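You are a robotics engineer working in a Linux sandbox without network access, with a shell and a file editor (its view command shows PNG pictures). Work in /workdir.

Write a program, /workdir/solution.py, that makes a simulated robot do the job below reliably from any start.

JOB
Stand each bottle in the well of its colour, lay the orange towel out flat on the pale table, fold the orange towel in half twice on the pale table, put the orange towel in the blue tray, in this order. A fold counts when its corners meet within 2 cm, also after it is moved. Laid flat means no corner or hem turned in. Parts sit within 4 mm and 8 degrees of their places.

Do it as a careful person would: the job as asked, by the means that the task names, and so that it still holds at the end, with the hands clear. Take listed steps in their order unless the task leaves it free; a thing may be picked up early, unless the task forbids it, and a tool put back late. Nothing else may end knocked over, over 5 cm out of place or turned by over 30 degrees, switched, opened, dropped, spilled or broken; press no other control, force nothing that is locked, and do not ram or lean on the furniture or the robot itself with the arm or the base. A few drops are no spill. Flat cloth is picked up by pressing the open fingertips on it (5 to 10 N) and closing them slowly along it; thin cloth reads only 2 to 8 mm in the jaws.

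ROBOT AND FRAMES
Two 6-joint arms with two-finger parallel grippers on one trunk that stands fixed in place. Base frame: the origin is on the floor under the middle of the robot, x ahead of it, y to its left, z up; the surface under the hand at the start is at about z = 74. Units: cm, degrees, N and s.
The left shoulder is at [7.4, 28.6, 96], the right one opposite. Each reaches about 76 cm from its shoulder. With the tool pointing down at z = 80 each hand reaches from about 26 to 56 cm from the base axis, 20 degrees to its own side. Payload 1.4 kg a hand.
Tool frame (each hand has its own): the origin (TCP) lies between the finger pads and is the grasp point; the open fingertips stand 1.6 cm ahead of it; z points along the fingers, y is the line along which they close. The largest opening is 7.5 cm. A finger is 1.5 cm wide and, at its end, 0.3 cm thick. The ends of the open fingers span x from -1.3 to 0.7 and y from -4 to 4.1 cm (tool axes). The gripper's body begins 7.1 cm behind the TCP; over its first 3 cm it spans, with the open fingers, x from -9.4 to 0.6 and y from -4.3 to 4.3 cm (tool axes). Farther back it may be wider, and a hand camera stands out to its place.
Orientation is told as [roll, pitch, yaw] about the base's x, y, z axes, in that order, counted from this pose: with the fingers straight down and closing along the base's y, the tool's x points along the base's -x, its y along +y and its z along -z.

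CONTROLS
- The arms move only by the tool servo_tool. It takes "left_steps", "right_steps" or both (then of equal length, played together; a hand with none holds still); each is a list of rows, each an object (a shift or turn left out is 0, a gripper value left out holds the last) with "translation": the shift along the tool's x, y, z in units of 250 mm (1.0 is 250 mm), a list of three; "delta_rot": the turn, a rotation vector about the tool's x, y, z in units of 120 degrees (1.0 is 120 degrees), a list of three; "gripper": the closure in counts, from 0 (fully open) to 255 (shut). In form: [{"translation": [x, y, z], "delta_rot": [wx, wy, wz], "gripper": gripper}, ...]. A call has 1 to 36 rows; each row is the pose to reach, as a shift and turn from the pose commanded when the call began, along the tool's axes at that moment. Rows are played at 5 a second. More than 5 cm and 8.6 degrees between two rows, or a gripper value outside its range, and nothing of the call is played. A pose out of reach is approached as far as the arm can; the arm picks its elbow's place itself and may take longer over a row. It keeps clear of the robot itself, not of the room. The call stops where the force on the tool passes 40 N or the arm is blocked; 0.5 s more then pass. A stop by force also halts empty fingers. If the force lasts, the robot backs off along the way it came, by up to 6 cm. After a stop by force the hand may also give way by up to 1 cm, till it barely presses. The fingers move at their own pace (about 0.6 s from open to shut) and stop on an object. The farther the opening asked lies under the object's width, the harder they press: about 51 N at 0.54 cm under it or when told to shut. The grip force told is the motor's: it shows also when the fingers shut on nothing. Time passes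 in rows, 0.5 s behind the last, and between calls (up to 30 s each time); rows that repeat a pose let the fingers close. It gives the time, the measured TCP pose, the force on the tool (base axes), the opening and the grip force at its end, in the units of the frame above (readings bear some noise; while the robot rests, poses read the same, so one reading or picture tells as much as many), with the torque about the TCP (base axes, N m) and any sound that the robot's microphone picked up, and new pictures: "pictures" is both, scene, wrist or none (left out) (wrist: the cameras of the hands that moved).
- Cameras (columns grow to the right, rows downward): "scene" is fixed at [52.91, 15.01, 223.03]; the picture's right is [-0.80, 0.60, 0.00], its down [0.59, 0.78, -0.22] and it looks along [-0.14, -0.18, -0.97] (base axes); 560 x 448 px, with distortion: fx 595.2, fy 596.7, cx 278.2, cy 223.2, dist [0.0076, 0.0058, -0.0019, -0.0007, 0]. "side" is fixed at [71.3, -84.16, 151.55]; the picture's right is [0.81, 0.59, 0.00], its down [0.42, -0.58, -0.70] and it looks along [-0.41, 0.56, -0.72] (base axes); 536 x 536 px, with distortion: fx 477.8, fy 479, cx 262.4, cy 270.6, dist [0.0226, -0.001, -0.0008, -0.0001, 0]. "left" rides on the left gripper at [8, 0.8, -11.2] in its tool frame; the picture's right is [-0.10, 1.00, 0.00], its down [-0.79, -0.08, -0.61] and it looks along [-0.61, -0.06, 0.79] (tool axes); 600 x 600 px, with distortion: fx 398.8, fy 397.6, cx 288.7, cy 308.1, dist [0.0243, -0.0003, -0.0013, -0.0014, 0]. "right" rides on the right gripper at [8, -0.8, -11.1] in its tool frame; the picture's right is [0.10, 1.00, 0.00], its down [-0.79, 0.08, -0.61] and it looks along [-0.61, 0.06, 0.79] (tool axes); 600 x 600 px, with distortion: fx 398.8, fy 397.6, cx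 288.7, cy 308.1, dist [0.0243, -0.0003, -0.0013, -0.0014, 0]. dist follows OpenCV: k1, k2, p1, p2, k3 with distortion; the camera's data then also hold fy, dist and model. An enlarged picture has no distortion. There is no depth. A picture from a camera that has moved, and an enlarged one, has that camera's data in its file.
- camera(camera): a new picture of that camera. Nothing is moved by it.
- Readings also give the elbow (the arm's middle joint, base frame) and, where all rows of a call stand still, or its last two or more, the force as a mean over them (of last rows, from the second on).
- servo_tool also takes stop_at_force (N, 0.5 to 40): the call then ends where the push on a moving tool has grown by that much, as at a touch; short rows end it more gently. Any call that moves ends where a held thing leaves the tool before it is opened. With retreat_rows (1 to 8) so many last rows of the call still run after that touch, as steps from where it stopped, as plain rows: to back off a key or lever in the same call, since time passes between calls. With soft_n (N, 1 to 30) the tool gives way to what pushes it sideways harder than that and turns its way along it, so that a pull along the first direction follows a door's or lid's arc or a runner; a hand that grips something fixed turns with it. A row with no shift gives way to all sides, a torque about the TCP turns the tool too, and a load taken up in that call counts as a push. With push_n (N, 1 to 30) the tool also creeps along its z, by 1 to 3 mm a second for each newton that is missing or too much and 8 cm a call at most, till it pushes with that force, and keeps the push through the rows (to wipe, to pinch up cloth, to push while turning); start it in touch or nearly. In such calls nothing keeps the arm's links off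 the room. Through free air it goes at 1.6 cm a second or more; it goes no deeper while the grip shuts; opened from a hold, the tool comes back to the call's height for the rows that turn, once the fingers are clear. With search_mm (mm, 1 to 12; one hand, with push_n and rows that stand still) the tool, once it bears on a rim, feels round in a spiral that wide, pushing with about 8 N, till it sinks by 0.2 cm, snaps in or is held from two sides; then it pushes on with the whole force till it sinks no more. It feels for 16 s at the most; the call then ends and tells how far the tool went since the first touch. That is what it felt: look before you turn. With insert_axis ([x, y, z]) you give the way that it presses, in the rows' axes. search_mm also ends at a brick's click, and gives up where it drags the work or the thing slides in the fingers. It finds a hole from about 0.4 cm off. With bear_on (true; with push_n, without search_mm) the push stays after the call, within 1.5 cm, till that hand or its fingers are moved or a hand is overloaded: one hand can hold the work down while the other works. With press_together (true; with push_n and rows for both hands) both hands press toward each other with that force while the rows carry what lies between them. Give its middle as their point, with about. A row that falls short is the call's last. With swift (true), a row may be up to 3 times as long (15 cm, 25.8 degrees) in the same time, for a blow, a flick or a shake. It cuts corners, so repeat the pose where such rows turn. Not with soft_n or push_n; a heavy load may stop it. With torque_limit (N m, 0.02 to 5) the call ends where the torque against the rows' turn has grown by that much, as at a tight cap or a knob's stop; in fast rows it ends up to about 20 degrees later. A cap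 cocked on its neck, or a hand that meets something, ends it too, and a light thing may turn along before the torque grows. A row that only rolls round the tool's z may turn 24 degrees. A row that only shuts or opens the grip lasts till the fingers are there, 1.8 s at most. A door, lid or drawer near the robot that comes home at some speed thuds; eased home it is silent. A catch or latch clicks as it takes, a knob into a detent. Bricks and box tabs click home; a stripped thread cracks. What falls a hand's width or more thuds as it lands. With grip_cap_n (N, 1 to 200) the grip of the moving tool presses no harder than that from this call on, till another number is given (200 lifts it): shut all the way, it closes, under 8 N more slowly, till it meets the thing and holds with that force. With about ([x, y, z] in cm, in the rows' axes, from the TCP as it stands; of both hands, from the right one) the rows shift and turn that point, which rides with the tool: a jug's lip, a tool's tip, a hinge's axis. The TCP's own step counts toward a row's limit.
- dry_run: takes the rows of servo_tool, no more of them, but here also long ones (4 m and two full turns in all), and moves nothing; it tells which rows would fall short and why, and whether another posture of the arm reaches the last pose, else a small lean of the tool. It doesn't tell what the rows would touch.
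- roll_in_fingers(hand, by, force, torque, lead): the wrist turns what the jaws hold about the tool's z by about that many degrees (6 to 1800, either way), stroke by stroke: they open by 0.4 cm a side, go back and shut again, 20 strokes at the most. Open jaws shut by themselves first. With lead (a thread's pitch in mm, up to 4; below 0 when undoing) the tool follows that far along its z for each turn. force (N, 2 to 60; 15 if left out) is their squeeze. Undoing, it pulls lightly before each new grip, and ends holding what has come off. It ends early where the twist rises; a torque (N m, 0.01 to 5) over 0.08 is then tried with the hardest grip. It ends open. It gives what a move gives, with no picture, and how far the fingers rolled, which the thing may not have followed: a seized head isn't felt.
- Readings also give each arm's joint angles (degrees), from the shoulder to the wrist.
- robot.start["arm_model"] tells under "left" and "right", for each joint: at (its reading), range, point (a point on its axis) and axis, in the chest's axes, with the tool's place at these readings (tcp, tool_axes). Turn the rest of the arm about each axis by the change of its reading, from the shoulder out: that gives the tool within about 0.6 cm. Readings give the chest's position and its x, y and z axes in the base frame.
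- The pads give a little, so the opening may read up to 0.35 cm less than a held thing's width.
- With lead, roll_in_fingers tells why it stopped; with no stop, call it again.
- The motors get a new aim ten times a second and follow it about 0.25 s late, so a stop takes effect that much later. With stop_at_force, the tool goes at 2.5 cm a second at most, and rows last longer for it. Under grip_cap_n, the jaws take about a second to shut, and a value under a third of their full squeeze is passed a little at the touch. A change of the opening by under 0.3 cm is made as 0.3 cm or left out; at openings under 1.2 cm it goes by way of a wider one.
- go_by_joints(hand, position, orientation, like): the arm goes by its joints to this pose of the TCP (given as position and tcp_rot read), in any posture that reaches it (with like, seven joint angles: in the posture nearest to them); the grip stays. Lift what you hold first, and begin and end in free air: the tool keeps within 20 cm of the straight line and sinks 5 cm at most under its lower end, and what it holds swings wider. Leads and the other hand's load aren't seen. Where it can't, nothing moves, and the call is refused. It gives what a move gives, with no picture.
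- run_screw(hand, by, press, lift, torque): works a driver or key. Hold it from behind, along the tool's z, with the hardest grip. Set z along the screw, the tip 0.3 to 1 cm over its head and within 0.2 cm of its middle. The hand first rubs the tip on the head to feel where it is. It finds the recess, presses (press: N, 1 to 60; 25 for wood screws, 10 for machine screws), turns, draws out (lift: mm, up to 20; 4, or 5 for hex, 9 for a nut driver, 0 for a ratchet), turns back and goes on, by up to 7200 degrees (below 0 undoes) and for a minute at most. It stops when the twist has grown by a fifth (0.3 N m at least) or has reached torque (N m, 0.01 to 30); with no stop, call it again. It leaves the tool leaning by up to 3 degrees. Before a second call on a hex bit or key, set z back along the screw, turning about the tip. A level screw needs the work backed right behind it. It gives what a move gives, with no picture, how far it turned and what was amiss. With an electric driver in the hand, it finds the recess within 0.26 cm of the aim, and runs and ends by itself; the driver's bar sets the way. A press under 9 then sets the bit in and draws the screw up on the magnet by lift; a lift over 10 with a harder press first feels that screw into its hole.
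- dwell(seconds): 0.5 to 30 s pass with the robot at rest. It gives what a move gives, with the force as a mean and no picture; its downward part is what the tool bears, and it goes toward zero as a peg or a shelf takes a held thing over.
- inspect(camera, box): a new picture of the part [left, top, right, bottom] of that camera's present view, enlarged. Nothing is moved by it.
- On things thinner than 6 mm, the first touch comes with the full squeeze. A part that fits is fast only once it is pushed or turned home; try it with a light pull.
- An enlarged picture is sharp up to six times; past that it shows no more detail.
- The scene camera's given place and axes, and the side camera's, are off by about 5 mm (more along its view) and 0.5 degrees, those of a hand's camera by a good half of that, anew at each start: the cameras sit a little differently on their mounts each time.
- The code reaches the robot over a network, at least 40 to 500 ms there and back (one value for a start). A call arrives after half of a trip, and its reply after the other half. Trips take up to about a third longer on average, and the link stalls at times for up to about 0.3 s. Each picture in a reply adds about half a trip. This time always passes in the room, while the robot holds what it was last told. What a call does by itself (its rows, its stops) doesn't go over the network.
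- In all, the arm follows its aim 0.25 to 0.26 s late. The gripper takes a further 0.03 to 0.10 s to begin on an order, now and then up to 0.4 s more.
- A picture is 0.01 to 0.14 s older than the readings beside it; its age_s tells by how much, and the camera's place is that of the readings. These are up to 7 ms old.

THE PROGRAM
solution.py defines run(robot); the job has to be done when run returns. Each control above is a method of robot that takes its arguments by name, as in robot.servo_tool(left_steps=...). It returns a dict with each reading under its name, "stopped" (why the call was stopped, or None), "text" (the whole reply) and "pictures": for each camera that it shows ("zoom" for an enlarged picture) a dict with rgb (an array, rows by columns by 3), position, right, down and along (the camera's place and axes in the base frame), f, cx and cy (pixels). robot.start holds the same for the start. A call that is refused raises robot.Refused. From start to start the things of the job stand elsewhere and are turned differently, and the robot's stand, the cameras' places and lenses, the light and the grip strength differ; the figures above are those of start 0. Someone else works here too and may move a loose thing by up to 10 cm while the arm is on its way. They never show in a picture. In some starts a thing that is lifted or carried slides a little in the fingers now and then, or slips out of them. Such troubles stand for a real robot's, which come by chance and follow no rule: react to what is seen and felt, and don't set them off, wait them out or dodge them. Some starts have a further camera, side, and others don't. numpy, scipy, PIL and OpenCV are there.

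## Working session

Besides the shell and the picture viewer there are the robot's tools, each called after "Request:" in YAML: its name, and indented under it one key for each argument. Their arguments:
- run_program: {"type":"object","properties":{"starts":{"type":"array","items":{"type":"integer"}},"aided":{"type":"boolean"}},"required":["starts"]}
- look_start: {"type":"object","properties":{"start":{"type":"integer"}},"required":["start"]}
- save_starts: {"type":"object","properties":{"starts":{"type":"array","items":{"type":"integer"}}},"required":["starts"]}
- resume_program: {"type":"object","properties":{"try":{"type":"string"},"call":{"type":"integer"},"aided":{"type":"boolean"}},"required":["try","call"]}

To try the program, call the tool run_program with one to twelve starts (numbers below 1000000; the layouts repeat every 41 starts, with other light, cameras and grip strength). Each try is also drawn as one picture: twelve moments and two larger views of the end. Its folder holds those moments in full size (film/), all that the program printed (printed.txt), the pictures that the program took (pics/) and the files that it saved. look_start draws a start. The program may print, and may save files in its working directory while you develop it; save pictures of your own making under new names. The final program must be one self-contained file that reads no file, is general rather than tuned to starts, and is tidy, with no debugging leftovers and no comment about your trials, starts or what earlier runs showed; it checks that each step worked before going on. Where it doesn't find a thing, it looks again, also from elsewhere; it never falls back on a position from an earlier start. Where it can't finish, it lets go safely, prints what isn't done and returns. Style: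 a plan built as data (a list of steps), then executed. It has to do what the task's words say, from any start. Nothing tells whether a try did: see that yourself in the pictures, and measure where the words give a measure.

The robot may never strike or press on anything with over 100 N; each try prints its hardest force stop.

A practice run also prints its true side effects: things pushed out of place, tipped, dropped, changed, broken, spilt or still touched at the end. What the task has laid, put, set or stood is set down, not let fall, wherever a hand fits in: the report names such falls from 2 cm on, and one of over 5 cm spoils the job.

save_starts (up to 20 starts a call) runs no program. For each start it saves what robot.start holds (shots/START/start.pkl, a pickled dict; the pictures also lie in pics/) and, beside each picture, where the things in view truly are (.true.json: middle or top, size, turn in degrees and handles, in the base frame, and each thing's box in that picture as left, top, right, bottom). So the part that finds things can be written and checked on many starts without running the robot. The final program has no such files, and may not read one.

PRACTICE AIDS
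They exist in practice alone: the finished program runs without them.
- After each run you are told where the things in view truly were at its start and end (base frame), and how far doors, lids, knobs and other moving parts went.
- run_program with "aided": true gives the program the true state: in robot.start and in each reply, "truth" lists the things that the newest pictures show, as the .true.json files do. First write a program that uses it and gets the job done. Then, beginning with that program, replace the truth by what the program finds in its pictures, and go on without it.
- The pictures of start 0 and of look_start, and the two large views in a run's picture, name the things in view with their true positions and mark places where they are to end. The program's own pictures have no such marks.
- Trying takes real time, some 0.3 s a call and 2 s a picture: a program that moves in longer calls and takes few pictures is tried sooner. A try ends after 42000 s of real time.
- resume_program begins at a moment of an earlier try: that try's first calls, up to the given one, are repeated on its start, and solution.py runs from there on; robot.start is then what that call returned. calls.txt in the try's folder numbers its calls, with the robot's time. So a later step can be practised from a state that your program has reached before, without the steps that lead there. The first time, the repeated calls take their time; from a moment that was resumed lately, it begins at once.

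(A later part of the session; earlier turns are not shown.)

Request:
run_program:
  starts: [3,7,12,14,15,17,18,19]
  aided: true

```text
start 3: the program ran to its end; ended at 485 s after 241 calls; force stops 0; side effects: none; picture: runs/060_start3/film.png
truly, at the start (base frame, cm): white bottle holder middle [40.6, 24.0, 76.3], turned -78.0 degrees; green treatment bottle middle [36.4, 7.2, 78.9], turned 128.0 degrees; blue treatment bottle middle [28.3, 33.6, 75.4], turned -8.0 degrees; yellow treatment bottle middle [28.9, 14.8, 78.9], turned 100.0 degrees; purple treatment bottle middle [42.7, 7.7, 78.9], turned 132.0 degrees; red treatment bottle middle [30.5, 21.4, 78.9], turned -98.0 degrees; orange towel middle [38.9, -24.3, 76.2], its own corners [[48.3, -25.7, 74.3], [42.6, -15.4, 74.3], [36.8, -11.0, 74.3], [25.9, -32.5, 74.5]], 29% lying open; pale table top [55.0, -34.3, 74.0], turned 90.0 degrees; towel tray top [47.6, -54.4, 74.4], turned -116.0 degrees; small project board middle [35.2, 15.5, 74.4], turned -98.0 degrees; blue tray middle [47.6, -54.4, 75.7], turned -116.0 degrees
truly, at the end (base frame, cm): white bottle holder middle [40.6, 24.0, 76.3], turned -78.0 degrees; green treatment bottle middle [36.4, 7.2, 78.9], turned 128.0 degrees; blue treatment bottle middle [28.3, 33.6, 75.4], turned -8.0 degrees; yellow treatment bottle middle [28.9, 14.8, 78.9], turned 100.0 degrees; purple treatment bottle middle [47.8, 5.2, 75.4], turned 43.0 degrees; red treatment bottle middle [30.5, 21.4, 78.9], turned -98.0 degrees; orange towel middle [45.0, -8.7, 76.5], its own corners [[49.6, -17.6, 74.5], [42.0, -15.5, 74.3], [46.3, -11.3, 74.3], [43.7, -11.4, 74.3]], 20% lying open; pale table top [55.0, -34.3, 74.0], turned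 90.0 degrees; towel tray top [47.6, -54.4, 74.4], turned -116.0 degrees
lay the towel out flat: the right hand holds no cloth
lay the towel out flat: the left hand missed the hanging towel's end
lay the towel out flat: the hanging towel's end cannot be made out
lay the towel out flat: the hanging towel's end cannot be made out
capped

start 7: the program ran to its end; ended at 324 s after 173 calls; force stops 0; side effects: none; picture: runs/060_start7/film.png
truly, at the start (base frame, cm): white bottle holder middle [42.7, 35.1, 76.3], turned -106.0 degrees; green treatment bottle middle [45.7, 15.0, 78.9], turned -13.0 degrees; blue treatment bottle middle [23.2, 35.1, 75.4], turned -89.0 degrees; yellow treatment bottle middle [23.2, 19.1, 75.4], turned 93.0 degrees; purple treatment bottle middle [34.3, 10.3, 78.9], turned -41.0 degrees; red treatment bottle middle [32.0, 28.0, 78.9], turned -87.0 degrees; orange towel middle [42.6, -12.8, 76.1], its own corners [[52.1, -14.5, 74.3], [46.8, -3.7, 74.3], [40.5, 0.1, 76.6], [30.2, -21.7, 74.5]], 30% lying open; pale table top [55.0, -29.2, 74.0], turned 90.0 degrees; towel tray top [38.4, -48.6, 74.4], turned -89.0 degrees; small project board middle [37.8, 23.1, 74.4], turned -87.0 degrees; blue tray middle [38.4, -48.6, 75.7], turned -89.0 degrees
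truly, at the end (base frame, cm): white bottle holder middle [42.7, 35.1, 76.3], turned -106.0 degrees; green treatment bottle middle [45.7, 15.0, 78.9], turned -13.0 degrees; blue treatment bottle middle [23.2, 35.1, 75.4], turned -89.0 degrees; yellow treatment bottle middle [23.2, 19.1, 75.4], turned 93.0 degrees; purple treatment bottle middle [34.3, 10.3, 78.9], turned -41.0 degrees; red treatment bottle middle [32.0, 28.0, 78.9], turned -87.0 degrees; orange towel middle [39.0, -47.6, 75.5], its own corners [[49.4, -40.4, 74.7], [49.2, -43.0, 77.3], [49.6, -39.7, 76.6], [49.8, -39.9, 75.4]], 27% lying open; pale table top [55.0, -29.2, 74.0], turned 90.0 degrees; towel tray top [38.4, -48.6, 74.4], turned -89.0 degrees; blue tray middle [38.4, -48.6, 75.7], turned -89.0 degrees; small project board middle [37.8, 23.1, 74.4], turned -87.0 degrees
The job is done.

start 12: the program ran to its end; ended at 477 s after 234 calls; force stops 0; side effects: towel tray was pushed out of place; picture: runs/060_start12/film.png
truly, at the start (base frame, cm): white bottle holder middle [44.7, 19.0, 76.3], turned -92.0 degrees; green treatment bottle middle [34.0, 14.2, 78.9], turned -92.0 degrees; blue treatment bottle middle [35.8, 36.8, 75.4], turned -174.0 degrees; yellow treatment bottle middle [33.8, 9.0, 78.9], turned -92.0 degrees; purple treatment bottle middle [34.2, 19.4, 78.9], turned -92.0 degrees; red treatment bottle middle [25.9, 32.1, 75.4], turned -93.0 degrees; orange towel middle [43.6, -19.0, 76.2], its own corners [[52.9, -18.7, 74.3], [46.9, -7.7, 74.3], [40.5, -5.7, 74.7], [32.1, -26.5, 74.5]], 29% lying open; pale table top [55.0, -29.2, 74.0], turned 90.0 degrees; towel tray top [37.3, -43.7, 74.4], turned -111.0 degrees; blue tray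 middle [37.3, -43.7, 75.7], turned -111.0 degrees; small project board middle [39.7, 19.2, 74.4], turned -92.0 degrees
truly, at the end (base frame, cm): white bottle holder middle [44.7, 19.0, 76.3], turned -92.0 degrees; green treatment bottle middle [34.0, 14.2, 78.9], turned -92.0 degrees; blue treatment bottle middle [35.8, 36.8, 75.4], turned -174.0 degrees; yellow treatment bottle middle [33.8, 9.0, 78.9], turned -92.0 degrees; purple treatment bottle middle [34.2, 19.4, 78.9], turned -92.0 degrees; red treatment bottle middle [25.9, 32.1, 75.4], turned -93.0 degrees; orange towel middle [44.0, -26.7, 76.0], its own corners [[58.6, -13.1, 74.3], [45.0, -15.7, 74.3], [26.5, -41.8, 74.7], [37.4, -35.3, 74.3]], 36% lying open; pale table top [55.0, -29.2, 74.0], turned 90.0 degrees; towel tray top [34.8, -49.2, 74.4], turned -111.0 degrees; blue tray middle [34.8, -49.2, 75.7], turned -111.0 degrees
lay the towel out flat: the right hand holds no cloth
lay the towel out flat: the hanging towel's end cannot be made out
lay the towel out flat: the hanging towel's end cannot be made out
lay the towel out flat: the left hand holds no cloth
capped

start 14: the program ran to its end; ended at 459 s after 249 calls; force stops 0; side effects: towel tray was pushed out of place; picture: runs/060_start14/film.png
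truly, at the start (base frame, cm): white bottle holder middle [42.6, 20.4, 76.3], turned -87.0 degrees; green treatment bottle middle [32.3, 14.6, 78.9], turned -87.0 degrees; blue treatment bottle middle [31.6, 30.2, 78.9], turned -87.0 degrees; yellow treatment bottle middle [29.8, 9.0, 78.9], turned 96.0 degrees; purple treatment bottle middle [29.1, 19.8, 78.9], turned 142.0 degrees; red treatment bottle middle [31.8, 25.0, 78.9], turned -87.0 degrees; orange towel middle [45.4, -13.8, 76.1], its own corners [[54.4, -14.0, 74.3], [48.2, -3.2, 74.3], [39.8, -0.7, 77.1], [34.8, -24.2, 74.4]], 29% lying open; pale table top [55.0, -29.2, 74.0], turned 90.0 degrees; towel tray top [36.6, -40.0, 74.4], turned -95.0 degrees; small project board middle [37.6, 20.1, 74.4], turned -87.0 degrees; blue tray middle [36.6, -40.0, 75.7], turned -95.0 degrees
truly, at the end (base frame, cm): white bottle holder middle [42.6, 20.4, 76.3], turned -87.0 degrees; green treatment bottle middle [32.3, 14.6, 78.9], turned -87.0 degrees; blue treatment bottle middle [31.6, 30.2, 78.9], turned -87.0 degrees; yellow treatment bottle middle [29.8, 9.0, 78.9], turned 96.0 degrees; purple treatment bottle middle [29.1, 19.8, 78.9], turned 142.0 degrees; red treatment bottle middle [31.8, 25.0, 78.9], turned -87.0 degrees; orange towel middle [45.6, -6.7, 76.2], its own corners [[61.0, -9.7, 74.3], [54.0, -10.3, 76.9], [52.1, 1.4, 74.3], [51.3, -8.7, 74.3]], 24% lying open; pale table top [55.0, -29.2, 74.0], turned 90.0 degrees; towel tray top [36.3, -46.2, 74.4], turned -94.0 degrees; blue tray middle [36.3, -46.2, 75.7], turned -94.0 degrees
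lay the towel out flat: the hanging towel is not in sight
lay the towel out flat: the hanging towel is not in sight
lay the towel out flat: the arms are in each other's way
lay the towel out flat: the hanging towel's end cannot be made out
lay the towel out flat: the arms are in each other's way
capped

start 15: the program ran to its end; ended at 440 s after 245 calls; force stops 0; side effects: none; picture: runs/060_start15/film.png
truly, at the start (base frame, cm): white bottle holder middle [42.5, 35.0, 76.3], turned 80.0 degrees; green treatment bottle middle [35.0, 17.8, 78.9], turned -83.0 degrees; blue treatment bottle middle [31.8, 39.8, 75.4], turned -173.0 degrees; yellow treatment bottle middle [45.4, 19.7, 78.9], turned 87.0 degrees; purple treatment bottle middle [34.4, 22.9, 78.9], turned -83.0 degrees; red treatment bottle middle [25.7, 13.6, 75.5], turned -94.0 degrees; orange towel middle [39.9, -19.7, 76.3], its own corners [[49.3, -20.0, 74.3], [44.0, -9.4, 74.3], [34.4, -6.0, 74.3], [31.1, -30.8, 74.4]], 29% lying open; pale table top [55.0, -29.2, 74.0], turned 90.0 degrees; towel tray top [34.3, -48.1, 74.4], turned -88.0 degrees; small project board middle [39.8, 23.6, 74.4], turned -83.0 degrees; blue tray middle [34.3, -48.1, 75.7], turned -88.0 degrees
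truly, at the end (base frame, cm): white bottle holder middle [42.5, 35.0, 76.3], turned 80.0 degrees; green treatment bottle middle [35.0, 17.8, 78.9], turned -83.0 degrees; blue treatment bottle middle [31.8, 39.8, 75.4], turned -173.0 degrees; yellow treatment bottle middle [45.4, 19.7, 78.9], turned 87.0 degrees; purple treatment bottle middle [34.4, 22.9, 78.9], turned -83.0 degrees; red treatment bottle middle [25.6, 13.2, 75.5], turned -94.0 degrees; orange towel middle [45.1, -17.1, 76.6], its own corners [[52.8, -14.5, 74.3], [56.9, -11.2, 74.3], [49.1, -10.7, 74.3], [40.0, -17.6, 74.2]], 21% lying open; pale table top [55.0, -29.2, 74.0], turned 90.0 degrees; towel tray top [34.3, -48.1, 74.4], turned -88.0 degrees; blue tray middle [34.3, -48.1, 75.7], turned -88.0 degrees; small project board middle [39.8, 23.6, 74.4], turned -83.0 degrees
lay the towel out flat: the right hand holds no cloth
lay the towel out flat: the hanging towel's end cannot be made out
lay the towel out flat: the hanging towel's end cannot be made out
capped

start 17: the program ran to its end; ended at 183 s after 161 calls; force stops 0; side effects: none; picture: runs/060_start17/film.png
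truly, at the start (base frame, cm): white bottle holder middle [37.5, 29.3, 76.3], turned -98.0 degrees; green treatment bottle middle [24.3, 21.9, 78.9], turned 172.0 degrees; blue treatment bottle middle [32.2, 48.5, 75.4], turned 169.0 degrees; yellow treatment bottle middle [31.6, 28.9, 78.9], turned 94.0 degrees; purple treatment bottle middle [19.5, 37.9, 75.4], turned 79.0 degrees; red treatment bottle middle [19.8, 45.7, 75.4], turned -104.0 degrees; orange towel middle [38.1, -8.9, 76.2], its own corners [[47.1, -9.6, 74.3], [41.1, 1.4, 74.3], [32.4, 3.1, 77.9], [28.3, -19.1, 74.3]], 29% lying open; pale table top [50.0, -19.2, 74.0], turned 90.0 degrees; towel tray top [36.3, -46.2, 74.4], turned -106.0 degrees; small project board middle [32.6, 30.0, 74.4], turned -98.0 degrees
truly, at the end (base frame, cm): white bottle holder middle [37.5, 29.3, 76.3], turned -98.0 degrees; green treatment bottle middle [24.3, 21.9, 78.9], turned 172.0 degrees; blue treatment bottle middle [32.2, 48.5, 75.4], turned 169.0 degrees; yellow treatment bottle middle [31.6, 28.9, 78.9], turned 94.0 degrees; purple treatment bottle middle [19.5, 37.9, 75.4], turned 79.0 degrees; red treatment bottle middle [19.8, 45.7, 75.4], turned -104.0 degrees; orange towel middle [51.1, -2.8, 74.7], its own corners [[58.4, -21.3, 75.7], [62.3, 6.6, 75.5], [36.2, 16.1, 74.3], [29.1, -12.6, 74.8]], 69% lying open; pale table top [50.0, -19.2, 74.0], turned 90.0 degrees; towel tray top [36.3, -46.2, 74.4], turned -106.0 degrees; blue tray middle [36.3, -46.2, 75.7], turned -106.0 degrees; small project board middle [32.6, 30.0, 74.4], turned -98.0 degrees
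lay the towel out flat: the towel's corners are out of reach
lay the towel out flat: the towel's corners are out of reach
lay the towel out flat: the towel's corners are out of reach
lay the towel out flat: the towel's corners are out of reach
lay the towel out flat: the towel's corners are out of reach
lay the towel out flat: the towel's corners are out of reach
lay the towel out flat: the towel's corners are out of reach
lay the towel out flat: the towel's corners are out of reach
lay the towel out flat: the towel's corners are out of reach
lay the towel out flat: the towel's corners are out of reach
lay the towel out flat: the towel's corners are out of reach
lay the towel out flat: the towel's corners are out of reach
lay the towel out flat: the towel's corners are out of reach
lay the towel out flat: the towel's corners are out of reach
lay the towel out flat: the towel's corners are out of reach
lay the towel out flat: the towel's corners are out of reach
lay the towel out flat: the towel's corners are out of reach
lay the towel out flat: the towel's corners are out of reach
lay the towel out flat: the towel's corners are out of reach
lay the towel out flat: the towel's corners are out of reach
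lay the towel out flat: the towel's corners are out of reach
lay the towel out flat: the towel's corners are out of reach
lay the towel out flat: the towel's corners are out of reach
lay the towel out flat: the towel's corners are out of reach
lay the towel out flat: the towel's corners are out of reach
lay the towel out flat: the towel's corners are out of reach
lay the towel out flat: the towel's corners are out of reach
lay the towel out flat: the towel's corners are out of reach
lay the towel out flat: the towel's corners are out of reach
Not done: lay the towel out flat; fold the towel in half; turn the halved towel; fold the towel in half again; put the towel in the tray

start 18: the program ran to its end; ended at 564 s after 250 calls; force stops 0; side effects: none; picture: runs/060_start18/film.png
truly, at the start (base frame, cm): white bottle holder middle [35.8, 23.0, 76.3], turned 87.0 degrees; green treatment bottle middle [19.3, 13.7, 75.4], turned 92.0 degrees; blue treatment bottle middle [22.1, 35.2, 75.4], turned 6.0 degrees; yellow treatment bottle middle [27.0, 4.9, 78.9], turned -140.0 degrees; purple treatment bottle middle [26.7, 24.6, 78.9], turned 30.0 degrees; red treatment bottle middle [28.4, 10.5, 78.9], turned 60.0 degrees; orange towel middle [40.0, -17.4, 76.2], its own corners [[49.5, -16.5, 74.3], [41.9, -6.8, 74.3], [33.6, -4.4, 74.3], [30.3, -27.2, 74.4]], 31% lying open; pale table top [50.0, -34.2, 74.0], turned 90.0 degrees; towel tray top [40.9, -53.8, 74.4], turned -99.0 degrees; small project board middle [32.7, 17.7, 74.4], turned -88.0 degrees; blue tray middle [40.9, -53.8, 75.7], turned -99.0 degrees
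truly, at the end (base frame, cm): white bottle holder middle [35.8, 23.0, 76.3], turned 87.0 degrees; green treatment bottle middle [19.3, 13.7, 75.4], turned 92.0 degrees; blue treatment bottle middle [22.1, 35.2, 75.4], turned 6.0 degrees; yellow treatment bottle middle [27.0, 4.9, 78.9], turned -140.0 degrees; purple treatment bottle middle [26.7, 24.6, 78.9], turned 30.0 degrees; red treatment bottle middle [28.4, 10.5, 78.9], turned 60.0 degrees; orange towel middle [51.8, -14.5, 74.6], its own corners [[58.9, -29.6, 76.3], [59.2, -2.2, 78.7], [32.6, 0.6, 74.3], [32.1, -28.8, 74.3]], 71% lying open; pale table top [50.0, -34.2, 74.0], turned 90.0 degrees; towel tray top [40.9, -53.8, 74.4], turned -99.0 degrees
lay the towel out flat: the hanging towel's end cannot be made out
lay the towel out flat: stopped in row 8 (right hand): the held thing left the tool; the commanded pose is now the measured one
capped

start 19: the program ran to its end; ended at 252 s after 204 calls; force stops 0; side effects: none; picture: runs/060_start19/film.png
truly, at the start (base frame, cm): white bottle holder middle [39.9, 35.4, 76.3], turned 110.0 degrees; green treatment bottle middle [32.4, 27.6, 78.9], turned -84.0 degrees; blue treatment bottle middle [28.0, 43.0, 78.9], turned -161.0 degrees; yellow treatment bottle middle [33.0, 22.4, 78.9], turned -84.0 degrees; purple treatment bottle middle [31.9, 32.7, 78.9], turned -84.0 degrees; red treatment bottle middle [31.3, 37.9, 78.9], turned -84.0 degrees; orange towel middle [39.2, -9.4, 76.1], its own corners [[48.6, -11.6, 74.3], [43.7, -1.0, 74.3], [37.3, 3.9, 76.0], [25.1, -16.6, 74.5]], 31% lying open; pale table top [55.0, -19.2, 74.0], turned 90.0 degrees; towel tray top [43.2, -41.8, 74.4], turned -107.0 degrees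; small project board middle [37.3, 33.3, 74.4], turned -84.0 degrees; blue tray middle [43.2, -41.8, 75.7], turned -107.0 degrees
truly, at the end (base frame, cm): white bottle holder middle [39.9, 35.4, 76.3], turned 110.0 degrees; green treatment bottle middle [32.4, 27.6, 78.9], turned -84.0 degrees; blue treatment bottle middle [28.0, 43.0, 78.9], turned -161.0 degrees; yellow treatment bottle middle [33.0, 22.4, 78.9], turned -84.0 degrees; purple treatment bottle middle [31.9, 32.7, 78.9], turned -84.0 degrees; red treatment bottle middle [31.3, 37.9, 78.9], turned -84.0 degrees; orange towel middle [51.5, -8.2, 75.0], its own corners [[56.2, -16.1, 74.8], [51.6, 9.8, 75.9], [37.1, 3.4, 74.3], [36.1, -26.2, 74.4]], 58% lying open; pale table top [55.0, -19.2, 74.0], turned 90.0 degrees; towel tray top [43.2, -41.8, 74.4], turned -107.0 degrees; blue tray middle [43.2, -41.8, 75.7], turned -107.0 degrees; small project board middle [37.3, 33.3, 74.4], turned -84.0 degrees; folded teal t-shirt middle [37.9, -81.9, 76.9], turned -89.0 degrees; folded teal t-shirt middle [39.6, -81.4, 74.9], turned -91.0 degrees
lay the towel out flat: the towel's corners are out of reach
lay the towel out flat: the towel's corners are out of reach
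lay the towel out flat: the towel's corners are out of reach
lay the towel out flat: the towel's corners are out of reach
lay the towel out flat: the towel's corners are out of reach
lay the towel out flat: the towel's corners are out of reach
lay the towel out flat: the towel's corners are out of reach
lay the towel out flat: the towel's corners are out of reach
lay the towel out flat: the towel's corners are out of reach
lay the towel out flat: the towel's corners are out of reach
lay the towel out flat: the towel's corners are out of reach
lay the towel out flat: the towel's corners are out of reach
lay the towel out flat: the towel's corners are out of reach
lay the towel out flat: the towel's corners are out of reach
lay the towel out flat: the towel's corners are out of reach
lay the towel out flat: the towel's corners are out of reach
lay the towel out flat: the towel's corners are out of reach
lay the towel out flat: the towel's corners are out of reach
lay the towel out flat: the towel's corners are out of reach
lay the towel out flat: the towel's corners are out of reach
lay the towel out flat: the towel's corners are out of reach
lay the towel out flat: the towel's corners are out of reach
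lay the towel out flat: the towel's corners are out of reach
lay the towel out flat: the towel's corners are out of reach
lay the towel out flat: the towel's corners are out of reach
lay the towel out flat: the towel's corners are out of reach
lay the towel out flat: the towel's corners are out of reach
lay the towel out flat: the towel's corners are out of reach
Not done: lay the towel out flat; fold the towel in half; turn the halved towel; fold the towel in half again; put the towel in the tray
```

```bash
cd /workdir; for s in 3 12 14; do echo == $s; grep -E "STEP|TROUBLE|LAID|span|lowest|caught|level pose" runs/060_start$s/log.txt | cut -c1-170 | sed 's/TRUE.*//' | head -60; done
```

```text
== 3
[0 0s] STEP calibrate the arms and the cameras 1
[21 25s] STEP find the bottles' holder 1
[24 30s] STEP find the towel and the tray 1
[27 38s] STEP lay the towel out flat 1
[34 56s] level pose right [ 41.16 -10.52  91.67] 60.0 72.0 0.1
[36 60s] lowest [  3.78  -3.   -52.59] [  0.     0.   -52.59] [ 0.62  0.78 -0.13]
[36 60s] level pose right [ 41.16 -10.52  88.08] 80.0 65.0 4.38
[38 63s] lowest [  5.9   -0.45 -52.68] [  5.81  -0.44 -53.02] [ 0.34  0.94 -0.06]
[38 63s] level pose right [ 47.02 -10.96  85.53] 60.0 72.0 1.43
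[42 67s] caught 52.15 
[43 69s] level pose right [ 41.14 -10.5   91.73] 70.0 72.0 0.49
[45 71s] lowest [  5.79  -3.75 -52.74] [  0.     0.   -52.74] [ 0.54  0.83 -0.14]
[45 71s] level pose right [ 41.14 -10.5   87.99] 60.0 72.0 5.49
[47 74s] lowest [  7.45  -1.09 -53.11] [  7.49  -1.13 -53.17] [ 0.66  0.75 -0.01]
[47 74s] level pose right [ 48.61 -11.61  85.89] 40.0 72.0 1.46
[51 82s] caught 51.99 
[52 87s] TROUBLE the right hand holds no cloth
[59 101s] STEP lay the towel out flat 2
[66 125s] level pose left [ 40.26 -22.43  91.69] -70.0 72.0 0.0
[68 129s] lowest [  0.     0.   -52.46] [  0.     0.   -52.46] [ 0.31 -0.94 -0.14]
[68 129s] level pose left [ 40.26 -22.43  88.23] -110.0 72.0 0.14
[70 132s] lowest [  0.3   -1.02 -52.85] [  0.34  -1.04 -52.61] [-0.34 -0.94 -0.02]
[70 132s] level pose left [ 40.58 -23.47  85.66] -110.0 72.0 1.47
[74 137s] caught 51.89 
[96 182s] span 17.31 24.8
[103 197s] LAID shake_out
[106 201s] STEP lay the towel out flat 3
[113 226s] level pose left [ 40.01 -22.25  91.43] -70.0 72.0 0.0
[115 230s] lowest [ -5.31  -0.58 -50.51] [  0.     0.   -50.51] [ 0.11 -0.99 -0.06]
[115 230s] level pose left [ 40.01 -22.25  89.92] -110.0 72.0 0.15
[117 233s] lowest [ -4.39  -6.48 -53.86] [ -4.63  -6.7  -50.91] [-0.41 -0.91 -0.1 ]
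[117 233s] level pose left [ 40.01 -22.25  87.36] -60.0 72.0 0.1
[119 239s] lowest [ -2.71  -2.55 -52.56] [ -2.58  -2.52 -53.41] [ 0.36 -0.93  0.02]
[119 239s] level pose left [ 37.36 -24.79  85.14] -70.0 72.0 1.56
[123 243s] caught 51.91 
[124 245s] level pose left [ 39.99 -22.32  91.45] -60.0 72.0 0.0
[126 247s] lowest [ -3.94  -1.39 -52.12] [  0.     0.   -52.12] [ 0.33 -0.94 -0.12]
[126 247s] level pose left [ 39.99 -22.32  88.33] -110.0 72.0 0.14
[128 251s] lowest [ -3.4   -3.11 -53.51] [ -3.3   -3.22 -52.35] [-0.43 -0.9  -0.05]
[128 251s] level pose left [ 39.99 -22.32  87.14] -60.0 72.0 0.11
[130 256s] lowest [ -3.41  -2.22 -50.96] [ -3.01  -2.28 -53.47] [ 0.34 -0.94  0.07]
[130 256s] level pose left [ 39.99 -22.32  89.43] -110.0 72.0 0.11
[132 262s] lowest [ -2.89  -2.15 -53.43] [ -3.43  -2.15 -50.96] [-0.42 -0.9  -0.09]
[132 262s] level pose left [ 39.99 -22.32  87.32] -60.0 72.0 0.09
[134 268s] lowest [ -2.92  -2.1  -52.9 ] [ -2.86  -2.08 -53.42] [ 0.35 -0.93  0.  ]
[134 268s] level pose left [ 37.1  -24.41  85.59] -70.0 72.0 1.47
[138 272s] caught 51.47 
[139 274s] level pose left [ 39.99 -22.33  91.48] -60.0 72.0 0.02
[141 276s] lowest [ -3.84  -1.32 -51.75] [  0.     0.   -51.75] [ 0.32 -0.94 -0.1 ]
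[141 276s] level pose left [ 39.99 -22.33  88.72] -110.0 72.0 0.06
[143 280s] lowest [ -3.27  -3.04 -53.5 ] [ -3.21  -3.18 -51.94] [-0.43 -0.9  -0.06]
[143 280s] level pose left [ 39.99 -22.33  87.23] -70.0 72.0 0.09
[145 285s] lowest [ -3.34  -2.98 -52.7 ] [ -3.24  -2.97 -53.5 ] [ 0.16 -0.99  0.01]
[145 285s] level pose left [ 36.7  -25.31  86.28] -90.0 80.0 1.42
[149 290s] caught 50.9 
[150 292s] TROUBLE the left hand missed the hanging towel's end
[160 314s] STEP lay the towel out flat 4
[167 334s] level pose right [ 40.67 -10.48  91.55] 60.0 72.0 0.27
[169 340s] lowest [  4.6   -4.17 -45.42] [  0.     0.   -45.42] [0.67 0.73 0.13]
[169 340s] level pose right [ 40.67 -10.48  95.13] 80.0 65.0 4.25
== 12
[0 0s] STEP calibrate the arms and the cameras 1
[21 28s] STEP find the bottles' holder 1
[24 32s] STEP find the towel and the tray 1
[27 40s] STEP make room for the towel 1
[36 54s] STEP lay the towel out flat 1
[42 71s] level pose right [41.07 -7.78 91.37] 70.0 72.0 0.34
[44 77s] lowest [  0.33  -0.11 -52.91] [  0.     0.   -52.91] [ 0.32  0.94 -0.14]
[44 77s] level pose right [41.07 -7.78 87.46] 60.0 65.0 5.75
[46 80s] lowest [  4.33  13.46 -54.12] [  4.86  13.16 -54.91] [ 0.41  0.91 -0.07]
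[46 80s] level pose right [41.07 -7.78 87.2 ] 80.0 65.0 3.55
[48 82s] lowest [  1.94   8.19 -53.68] [  1.94   8.19 -53.73] [ 0.16  0.98 -0.05]
[48 82s] level pose right [43.01  0.41 84.36] 80.0 72.0 2.4
[52 92s] caught 53.29 
[53 97s] TROUBLE the right hand holds no cloth
[61 113s] STEP lay the towel out flat 2
[68 132s] level pose right [41.27 -8.15 91.78] 70.0 72.0 0.09
[70 137s] lowest [ -3.86   0.67 -54.02] [  0.     0.   -54.02] [ 0.17  0.97 -0.18]
[70 137s] level pose right [41.27 -8.15 87.  ] 60.0 65.0 5.78
[72 140s] lowest [ -4.11   0.06 -53.7 ] [ -3.98   0.   -53.89] [ 0.34  0.94 -0.05]
[72 140s] level pose right [37.22 -8.11 84.68] 80.0 72.0 1.97
[76 145s] caught 52.67 
[98 193s] span 20.79 26.69
[105 209s] LAID shake_out
[108 212s] STEP lay the towel out flat 3
[115 231s] level pose right [41.26 -7.5  91.55] 70.0 72.0 0.06
[117 236s] lowest [  6.34  -4.49 -51.28] [  0.     0.   -51.28] [ 0.58  0.81 -0.08]
[117 236s] level pose right [41.26 -7.5  89.27] 60.0 72.0 5.6
[119 239s] lowest [ -3.48 -12.94 -49.07] [ -0.97 -14.83 -50.3 ] [0.65 0.74 0.17]
[119 239s] level pose right [41.26 -7.5  93.6 ] 80.0 65.0 3.09
[121 242s] lowest [  3.45  -7.99 -49.55] [  1.73  -6.94 -47.67] [ 0.36  0.91 -0.18]
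[121 242s] level pose right [41.26 -7.5  89.85] 60.0 72.0 2.96
[123 244s] lowest [  1.72  -7.02 -47.51] [  3.41  -8.09 -49.53] [0.65 0.74 0.15]
[123 244s] level pose right [41.26 -7.5  93.68] 80.0 65.0 3.04
[125 247s] lowest [  3.23  -7.91 -49.27] [  1.76  -6.98 -47.5 ] [ 0.36  0.92 -0.19]
[125 247s] TROUBLE the hanging towel's end cannot be made out
[135 268s] STEP lay the towel out flat 4
[142 288s] level pose right [41.64 -7.75 91.9 ] 70.0 72.0 0.11
[144 293s] lowest [  5.5   -3.45 -31.97] [  0.     0.   -31.97] [0.44 0.71 0.55]
[144 293s] level pose right [ 41.64  -7.75 108.93] 70.0 72.0 0.0
[146 295s] lowest [  5.84  -3.81 -37.19] [  0.     0.   -37.19] [ 0.54  0.82 -0.18]
[146 295s] level pose right [ 41.64  -7.75 103.71] 30.0 72.0 0.1
[148 299s] lowest [  2.66  -8.66 -36.1 ] [  2.66  -8.67 -36.12] [0.98 0.22 0.03]
[148 299s] level pose right [ 44.3  -16.42 102.49] -10.0 88.0 0.09
[152 304s] caught 36.04 
[159 320s] level pose left [ 40.48 -19.63  91.5 ] -60.0 72.0 0.33
[161 324s] lowest [  2.46   1.77 -44.16] [  0.     0.   -44.16] [ 0.57 -0.8   0.19]
[161 324s] level pose left [ 40.48 -19.63  96.34] -100.0 72.0 0.08
[163 327s] lowest [ -2.59   8.99 -46.36] [ -2.73   9.   -45.91] [-0.39 -0.92 -0.1 ]
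[163 327s] level pose left [ 37.82 -10.63  92.07] -120.0 80.0 2.23
[167 336s] caught 45.4 
[173 347s] level pose right [41.18 -7.82 91.59] 70.0 72.0 0.44
[175 351s] lowest [ -7.74   0.19 -36.7 ] [  0.    0.  -36.7] [0.02 0.9  0.43]
[175 351s] level pose right [ 41.18  -7.82 103.89] 70.0 72.0 0.0
[177 354s] lowest [ -9.52  -0.32 -44.95] [  0.     0.   -44.95] [-0.03  0.95 -0.3 ]
[177 354s] level pose right [41.18 -7.82 95.64] 70.0 72.0 0.0
[179 356s] lowest [-11.36  -1.35 -43.83] [  0.     0.   -43.83] [-0.12  0.99  0.05]
[179 356s] level pose right [41.18 -7.82 96.75] 20.0 65.0 0.78
[181 360s] lowest [-10.5   -8.44 -44.03] [-10.51  -8.43 -44.17] [ 0.98  0.13 -0.12]
[181 360s] level pose right [41.18 -7.82 95.16] 70.0 72.0 0.09
[183 364s] lowest [ -3.2   -7.91 -42.97] [ -3.48  -7.54 -44.89] [0.28 0.95 0.14]
== 14
[0 0s] STEP calibrate the arms and the cameras 1
[21 23s] STEP find the bottles' holder 1
[24 26s] STEP find the towel and the tray 1
[27 33s] STEP make room for the towel 1
[37 46s] STEP lay the towel out flat 1
[45 72s] level pose left [ 40.71 -21.76  91.  ] -60.0 72.0 0.44
[47 76s] TROUBLE the hanging towel is not in sight
[56 96s] STEP lay the towel out flat 2
[63 114s] level pose right [41.5  -9.66 91.29] 60.0 72.0 0.11
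[65 119s] lowest [ -0.75   0.36 -36.92] [  0.     0.   -36.92] [0.39 0.82 0.42]
[65 119s] level pose right [ 41.5   -9.66 103.38] 60.0 72.0 0.01
[67 121s] lowest [ -0.26   0.13 -38.75] [  0.     0.   -38.75] [ 0.45  0.89 -0.06]
[67 121s] level pose right [ 41.5   -9.66 101.54] 20.0 72.0 0.08
[69 124s] lowest [ -1.65  -2.58 -38.37] [ -1.64  -2.59 -38.56] [0.95 0.32 0.01]
[69 124s] level pose right [ 39.86 -12.25  99.53] 10.0 88.0 0.3
[73 128s] caught 36.54 
[81 142s] level pose left [ 40.11 -21.34  91.61] -60.0 72.0 0.43
[83 146s] lowest [  3.96   3.23 -48.1 ] [  0.    0.  -48.1] [ 0.63 -0.77  0.05]
[83 146s] level pose left [ 40.11 -21.34  92.52] -110.0 72.0 0.1
[85 149s] lowest [ -0.44   8.62 -48.51] [ -0.44   8.62 -48.42] [-0.52 -0.86 -0.01]
[85 149s] level pose left [ 39.67 -12.73  89.85] -120.0 80.0 2.5
[89 153s] caught 47.6 
[90 154s] level pose left [ 40.07 -21.33  91.71] -110.0 72.0 0.0
[92 156s] lowest [ -6.37   5.05 -48.15] [  0.     0.   -48.15] [-0.62 -0.78  0.05]
[92 156s] level pose left [ 40.07 -21.33  92.56] -60.0 72.0 0.08
[94 160s] lowest [ -1.37  11.37 -48.6 ] [ -1.37  11.37 -48.54] [ 0.69 -0.73  0.  ]
[94 160s] level pose left [38.7  -9.96 90.44] -10.0 88.0 0.15
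[98 164s] caught 47.55 
[116 196s] level pose right [41.15 -9.22 91.19] 70.0 72.0 0.1
[118 201s] lowest [ -7.35   0.23 -39.1 ] [  0.    0.  -39.1] [0.03 0.93 0.37]
[118 201s] level pose right [ 41.15  -9.22 101.1 ] 70.0 72.0 0.0
[120 203s] lowest [ -6.86   0.3  -44.72] [  0.     0.   -44.72] [ 0.04  0.98 -0.2 ]
[120 203s] level pose right [41.15 -9.22 95.47] 70.0 72.0 0.01
[122 205s] lowest [ -7.58   0.17 -41.54] [  0.     0.   -41.54] [0.02 0.99 0.13]
[122 205s] level pose right [41.15 -9.22 98.66] 20.0 72.0 0.42
[124 209s] lowest [ -7.77  -7.76 -42.72] [ -7.76  -7.78 -42.57] [ 0.99  0.13 -0.05]
[124 209s] level pose right [ 33.38 -17.    95.25] -40.0 65.0 5.71
[128 213s] caught 43.19 
[135 228s] level pose left [ 40.05 -21.39  91.68] -60.0 72.0 0.43
[137 233s] TROUBLE the hanging towel is not in sight
[146 252s] STEP lay the towel out flat 3
[152 270s] level pose right [41.34 -8.76 91.32] 60.0 72.0 0.11
[154 274s] lowest [  4.41  -3.85 -38.75] [  0.     0.   -38.75] [0.61 0.7  0.36]
[154 274s] level pose right [ 41.34  -8.76 101.57] 60.0 72.0 0.0
[156 276s] lowest [  4.98  -4.58 -40.15] [  0.     0.   -40.15] [ 0.68  0.74 -0.05]
[156 276s] level pose right [ 41.34  -8.76 100.18] 10.0 72.0 0.1
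[158 280s] lowest [  7.01  -2.35 -40.04] [  7.01  -2.37 -40.29] [1.   0.1  0.01]
[158 280s] level pose right [ 48.35 -11.12  97.86] 0.0 88.0 0.02
[162 286s] caught 39.51 
[170 301s] TROUBLE the arms are in each other's way
[177 316s] STEP lay the towel out flat 4
[183 334s] level pose right [40.92 -9.23 92.13] 70.0 72.0 0.09
[185 339s] lowest [ -0.41   0.13 -43.39] [  0.     0.   -43.39] [0.29 0.93 0.2 ]
[185 339s] level pose right [40.92 -9.23 97.73] 70.0 72.0 0.0
[187 341s] lowest [ -0.3    0.1  -44.67] [  0.     0.   -44.67] [ 0.3   0.95 -0.04]
[187 341s] level pose right [40.92 -9.23 96.45] 20.0 65.0 1.09
[189 344s] lowest [ -1.71  -4.35 -44.36] [ -1.72  -4.35 -44.46] [ 0.97  0.25 -0.05]
[189 344s] level pose right [ 39.21 -13.58  94.41] 0.0 80.0 1.4
[193 352s] caught 43.18 
[200 366s] level pose left [ 40.07 -21.14  91.88] -60.0 72.0 0.42
```

```bash
cd /workdir && cat dev/s.py dev/v.py; ls runs/060_start3 | head -50
```

```text
#!/usr/bin/env python3
# s.py run cols size first last [names]: views and side pictures in order; full scene views skipped
import sys,glob,os;sys.path.insert(0,'/workdir/dev');os.chdir('/tmp')
from v import *
import sol
def items(run,a,b,names=()):
    I=[]
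    for v in views(run):
        if not a<=v.n<=b or (names and v.name not in names): continue
        if v.name=='scene':
            c=v.point(np.array(v.rgb.shape[1::-1])/2,74);r=sol.norm(c-v.pose.p)*v.rgb.shape[0]/v.K[0,0]/2
            if r>42 and 'full' not in names: continue
            I.append((v.n,v.from_above(v.rgb,sol.Grid.around(c,r,r/250),74.6)[::-1,::-1],'top'))
        else: I.append((v.n,v.rgb[30:480,75:525],v.name[0]))
    for f in glob.glob(f'/workdir/runs/{run}/d*_side.jpg'):
        n=int(os.path.basename(f)[1:].split('_')[0])
        if a<=n<=b and (not names or 'side' in names): I.append((n,cv2.imread(f)[...,::-1],'side'))
    return sorted(I,key=lambda i:i[0])
if __name__=='__main__':
    a=sys.argv;I=[(r.split('start')[1]+':%d%s'%(n,k[0]),im) for r in a[1].split(',') for n,im,k in items(r,int(a[4]),int(a[5]),a[6:])]
    montage([i[1] for i in I],int(a[2]),'/workdir/viz/a.jpg',[i[0] for i in I],int(a[3]));print(len(I))
#!/usr/bin/env python3
# v.py run cols size first last [name]: views from views.pkl
import sys,glob,cv2
sys.path.insert(0,'/workdir/dev')
from common import *
def views(run):
    import sol
    out=[]
    with open(f'/workdir/runs/{run}/views.pkl','rb') as f:
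        while True:
            try: d=pickle.load(f)
            except EOFError: break
            v=sol.View(cv2.imdecode(d['jpg'],1),d['K'],sol.Pose(*d['pose']));v.balance=d['balance'];v.n=d['n'];v.name=d['name'];v.truth=d['truth'];v.tools={h:sol.Pose(*p) for h,p in d['tools'].items()};v.openings=d['openings'];out.append(v)
    return out
if __name__=='__main__':
    a=sys.argv;V=[v for v in views(a[1]) if int(a[4])<=v.n<=int(a[5]) and (len(a)<7 or v.name in a[6:])]
    montage([v.rgb for v in V],int(a[2]),'/workdir/viz/a.jpg',[v.n for v in V],int(a[3]));print(len(V))
cal.pkl
calls.txt
d036_low.jpg
d038_low.jpg
d045_low.jpg
d047_low.jpg
d068_low.jpg
d070_low.jpg
d077_side.jpg
d079_side.jpg
d089_side.jpg
d097_side.jpg
d115_low.jpg
d117_low.jpg
d119_low.jpg
d126_low.jpg
d128_low.jpg
d130_low.jpg
d132_low.jpg
d134_low.jpg
d141_low.jpg
d143_low.jpg
d145_low.jpg
d169_low.jpg
d171_low.jpg
d177_side.jpg
d179_side.jpg
d184_low.jpg
d186_low.jpg
d188_low.jpg
d190_low.jpg
d192_low.jpg
d208_low.jpg
d210_low.jpg
d212_low.jpg
d218_side.jpg
d220_side.jpg
d225_low.jpg
d227_low.jpg
d229_low.jpg
d231_low.jpg
d233_low.jpg
film
film.png
log.txt
pics
printed.txt
solution.py
views.pkl
```

```bash
cd /workdir && python3 - <<'EOF'
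s=open('dev/s.py').read()
s=s.replace("        else: I.append((v.n,v.rgb[30:480,75:525],v.name[0]))","""        elif os.path.exists(f'/workdir/runs/{run}/d{v.n:03d}_low.jpg'): I.append((v.n,cv2.imread(f'/workdir/runs/{run}/d{v.n:03d}_low.jpg')[...,::-1],v.name[0]))
        elif v.pose.R[2,2]>-0.3: I.append((v.n,v.rgb[::-1,::-1],v.name[0]))
        else: I.append((v.n,v.rgb[30:480,75:525],v.name[0]))""")
open('dev/s.py','w').write(s)
EOF
python3 dev/s.py 060_start3 6 300 28 124
```

```text
24
```

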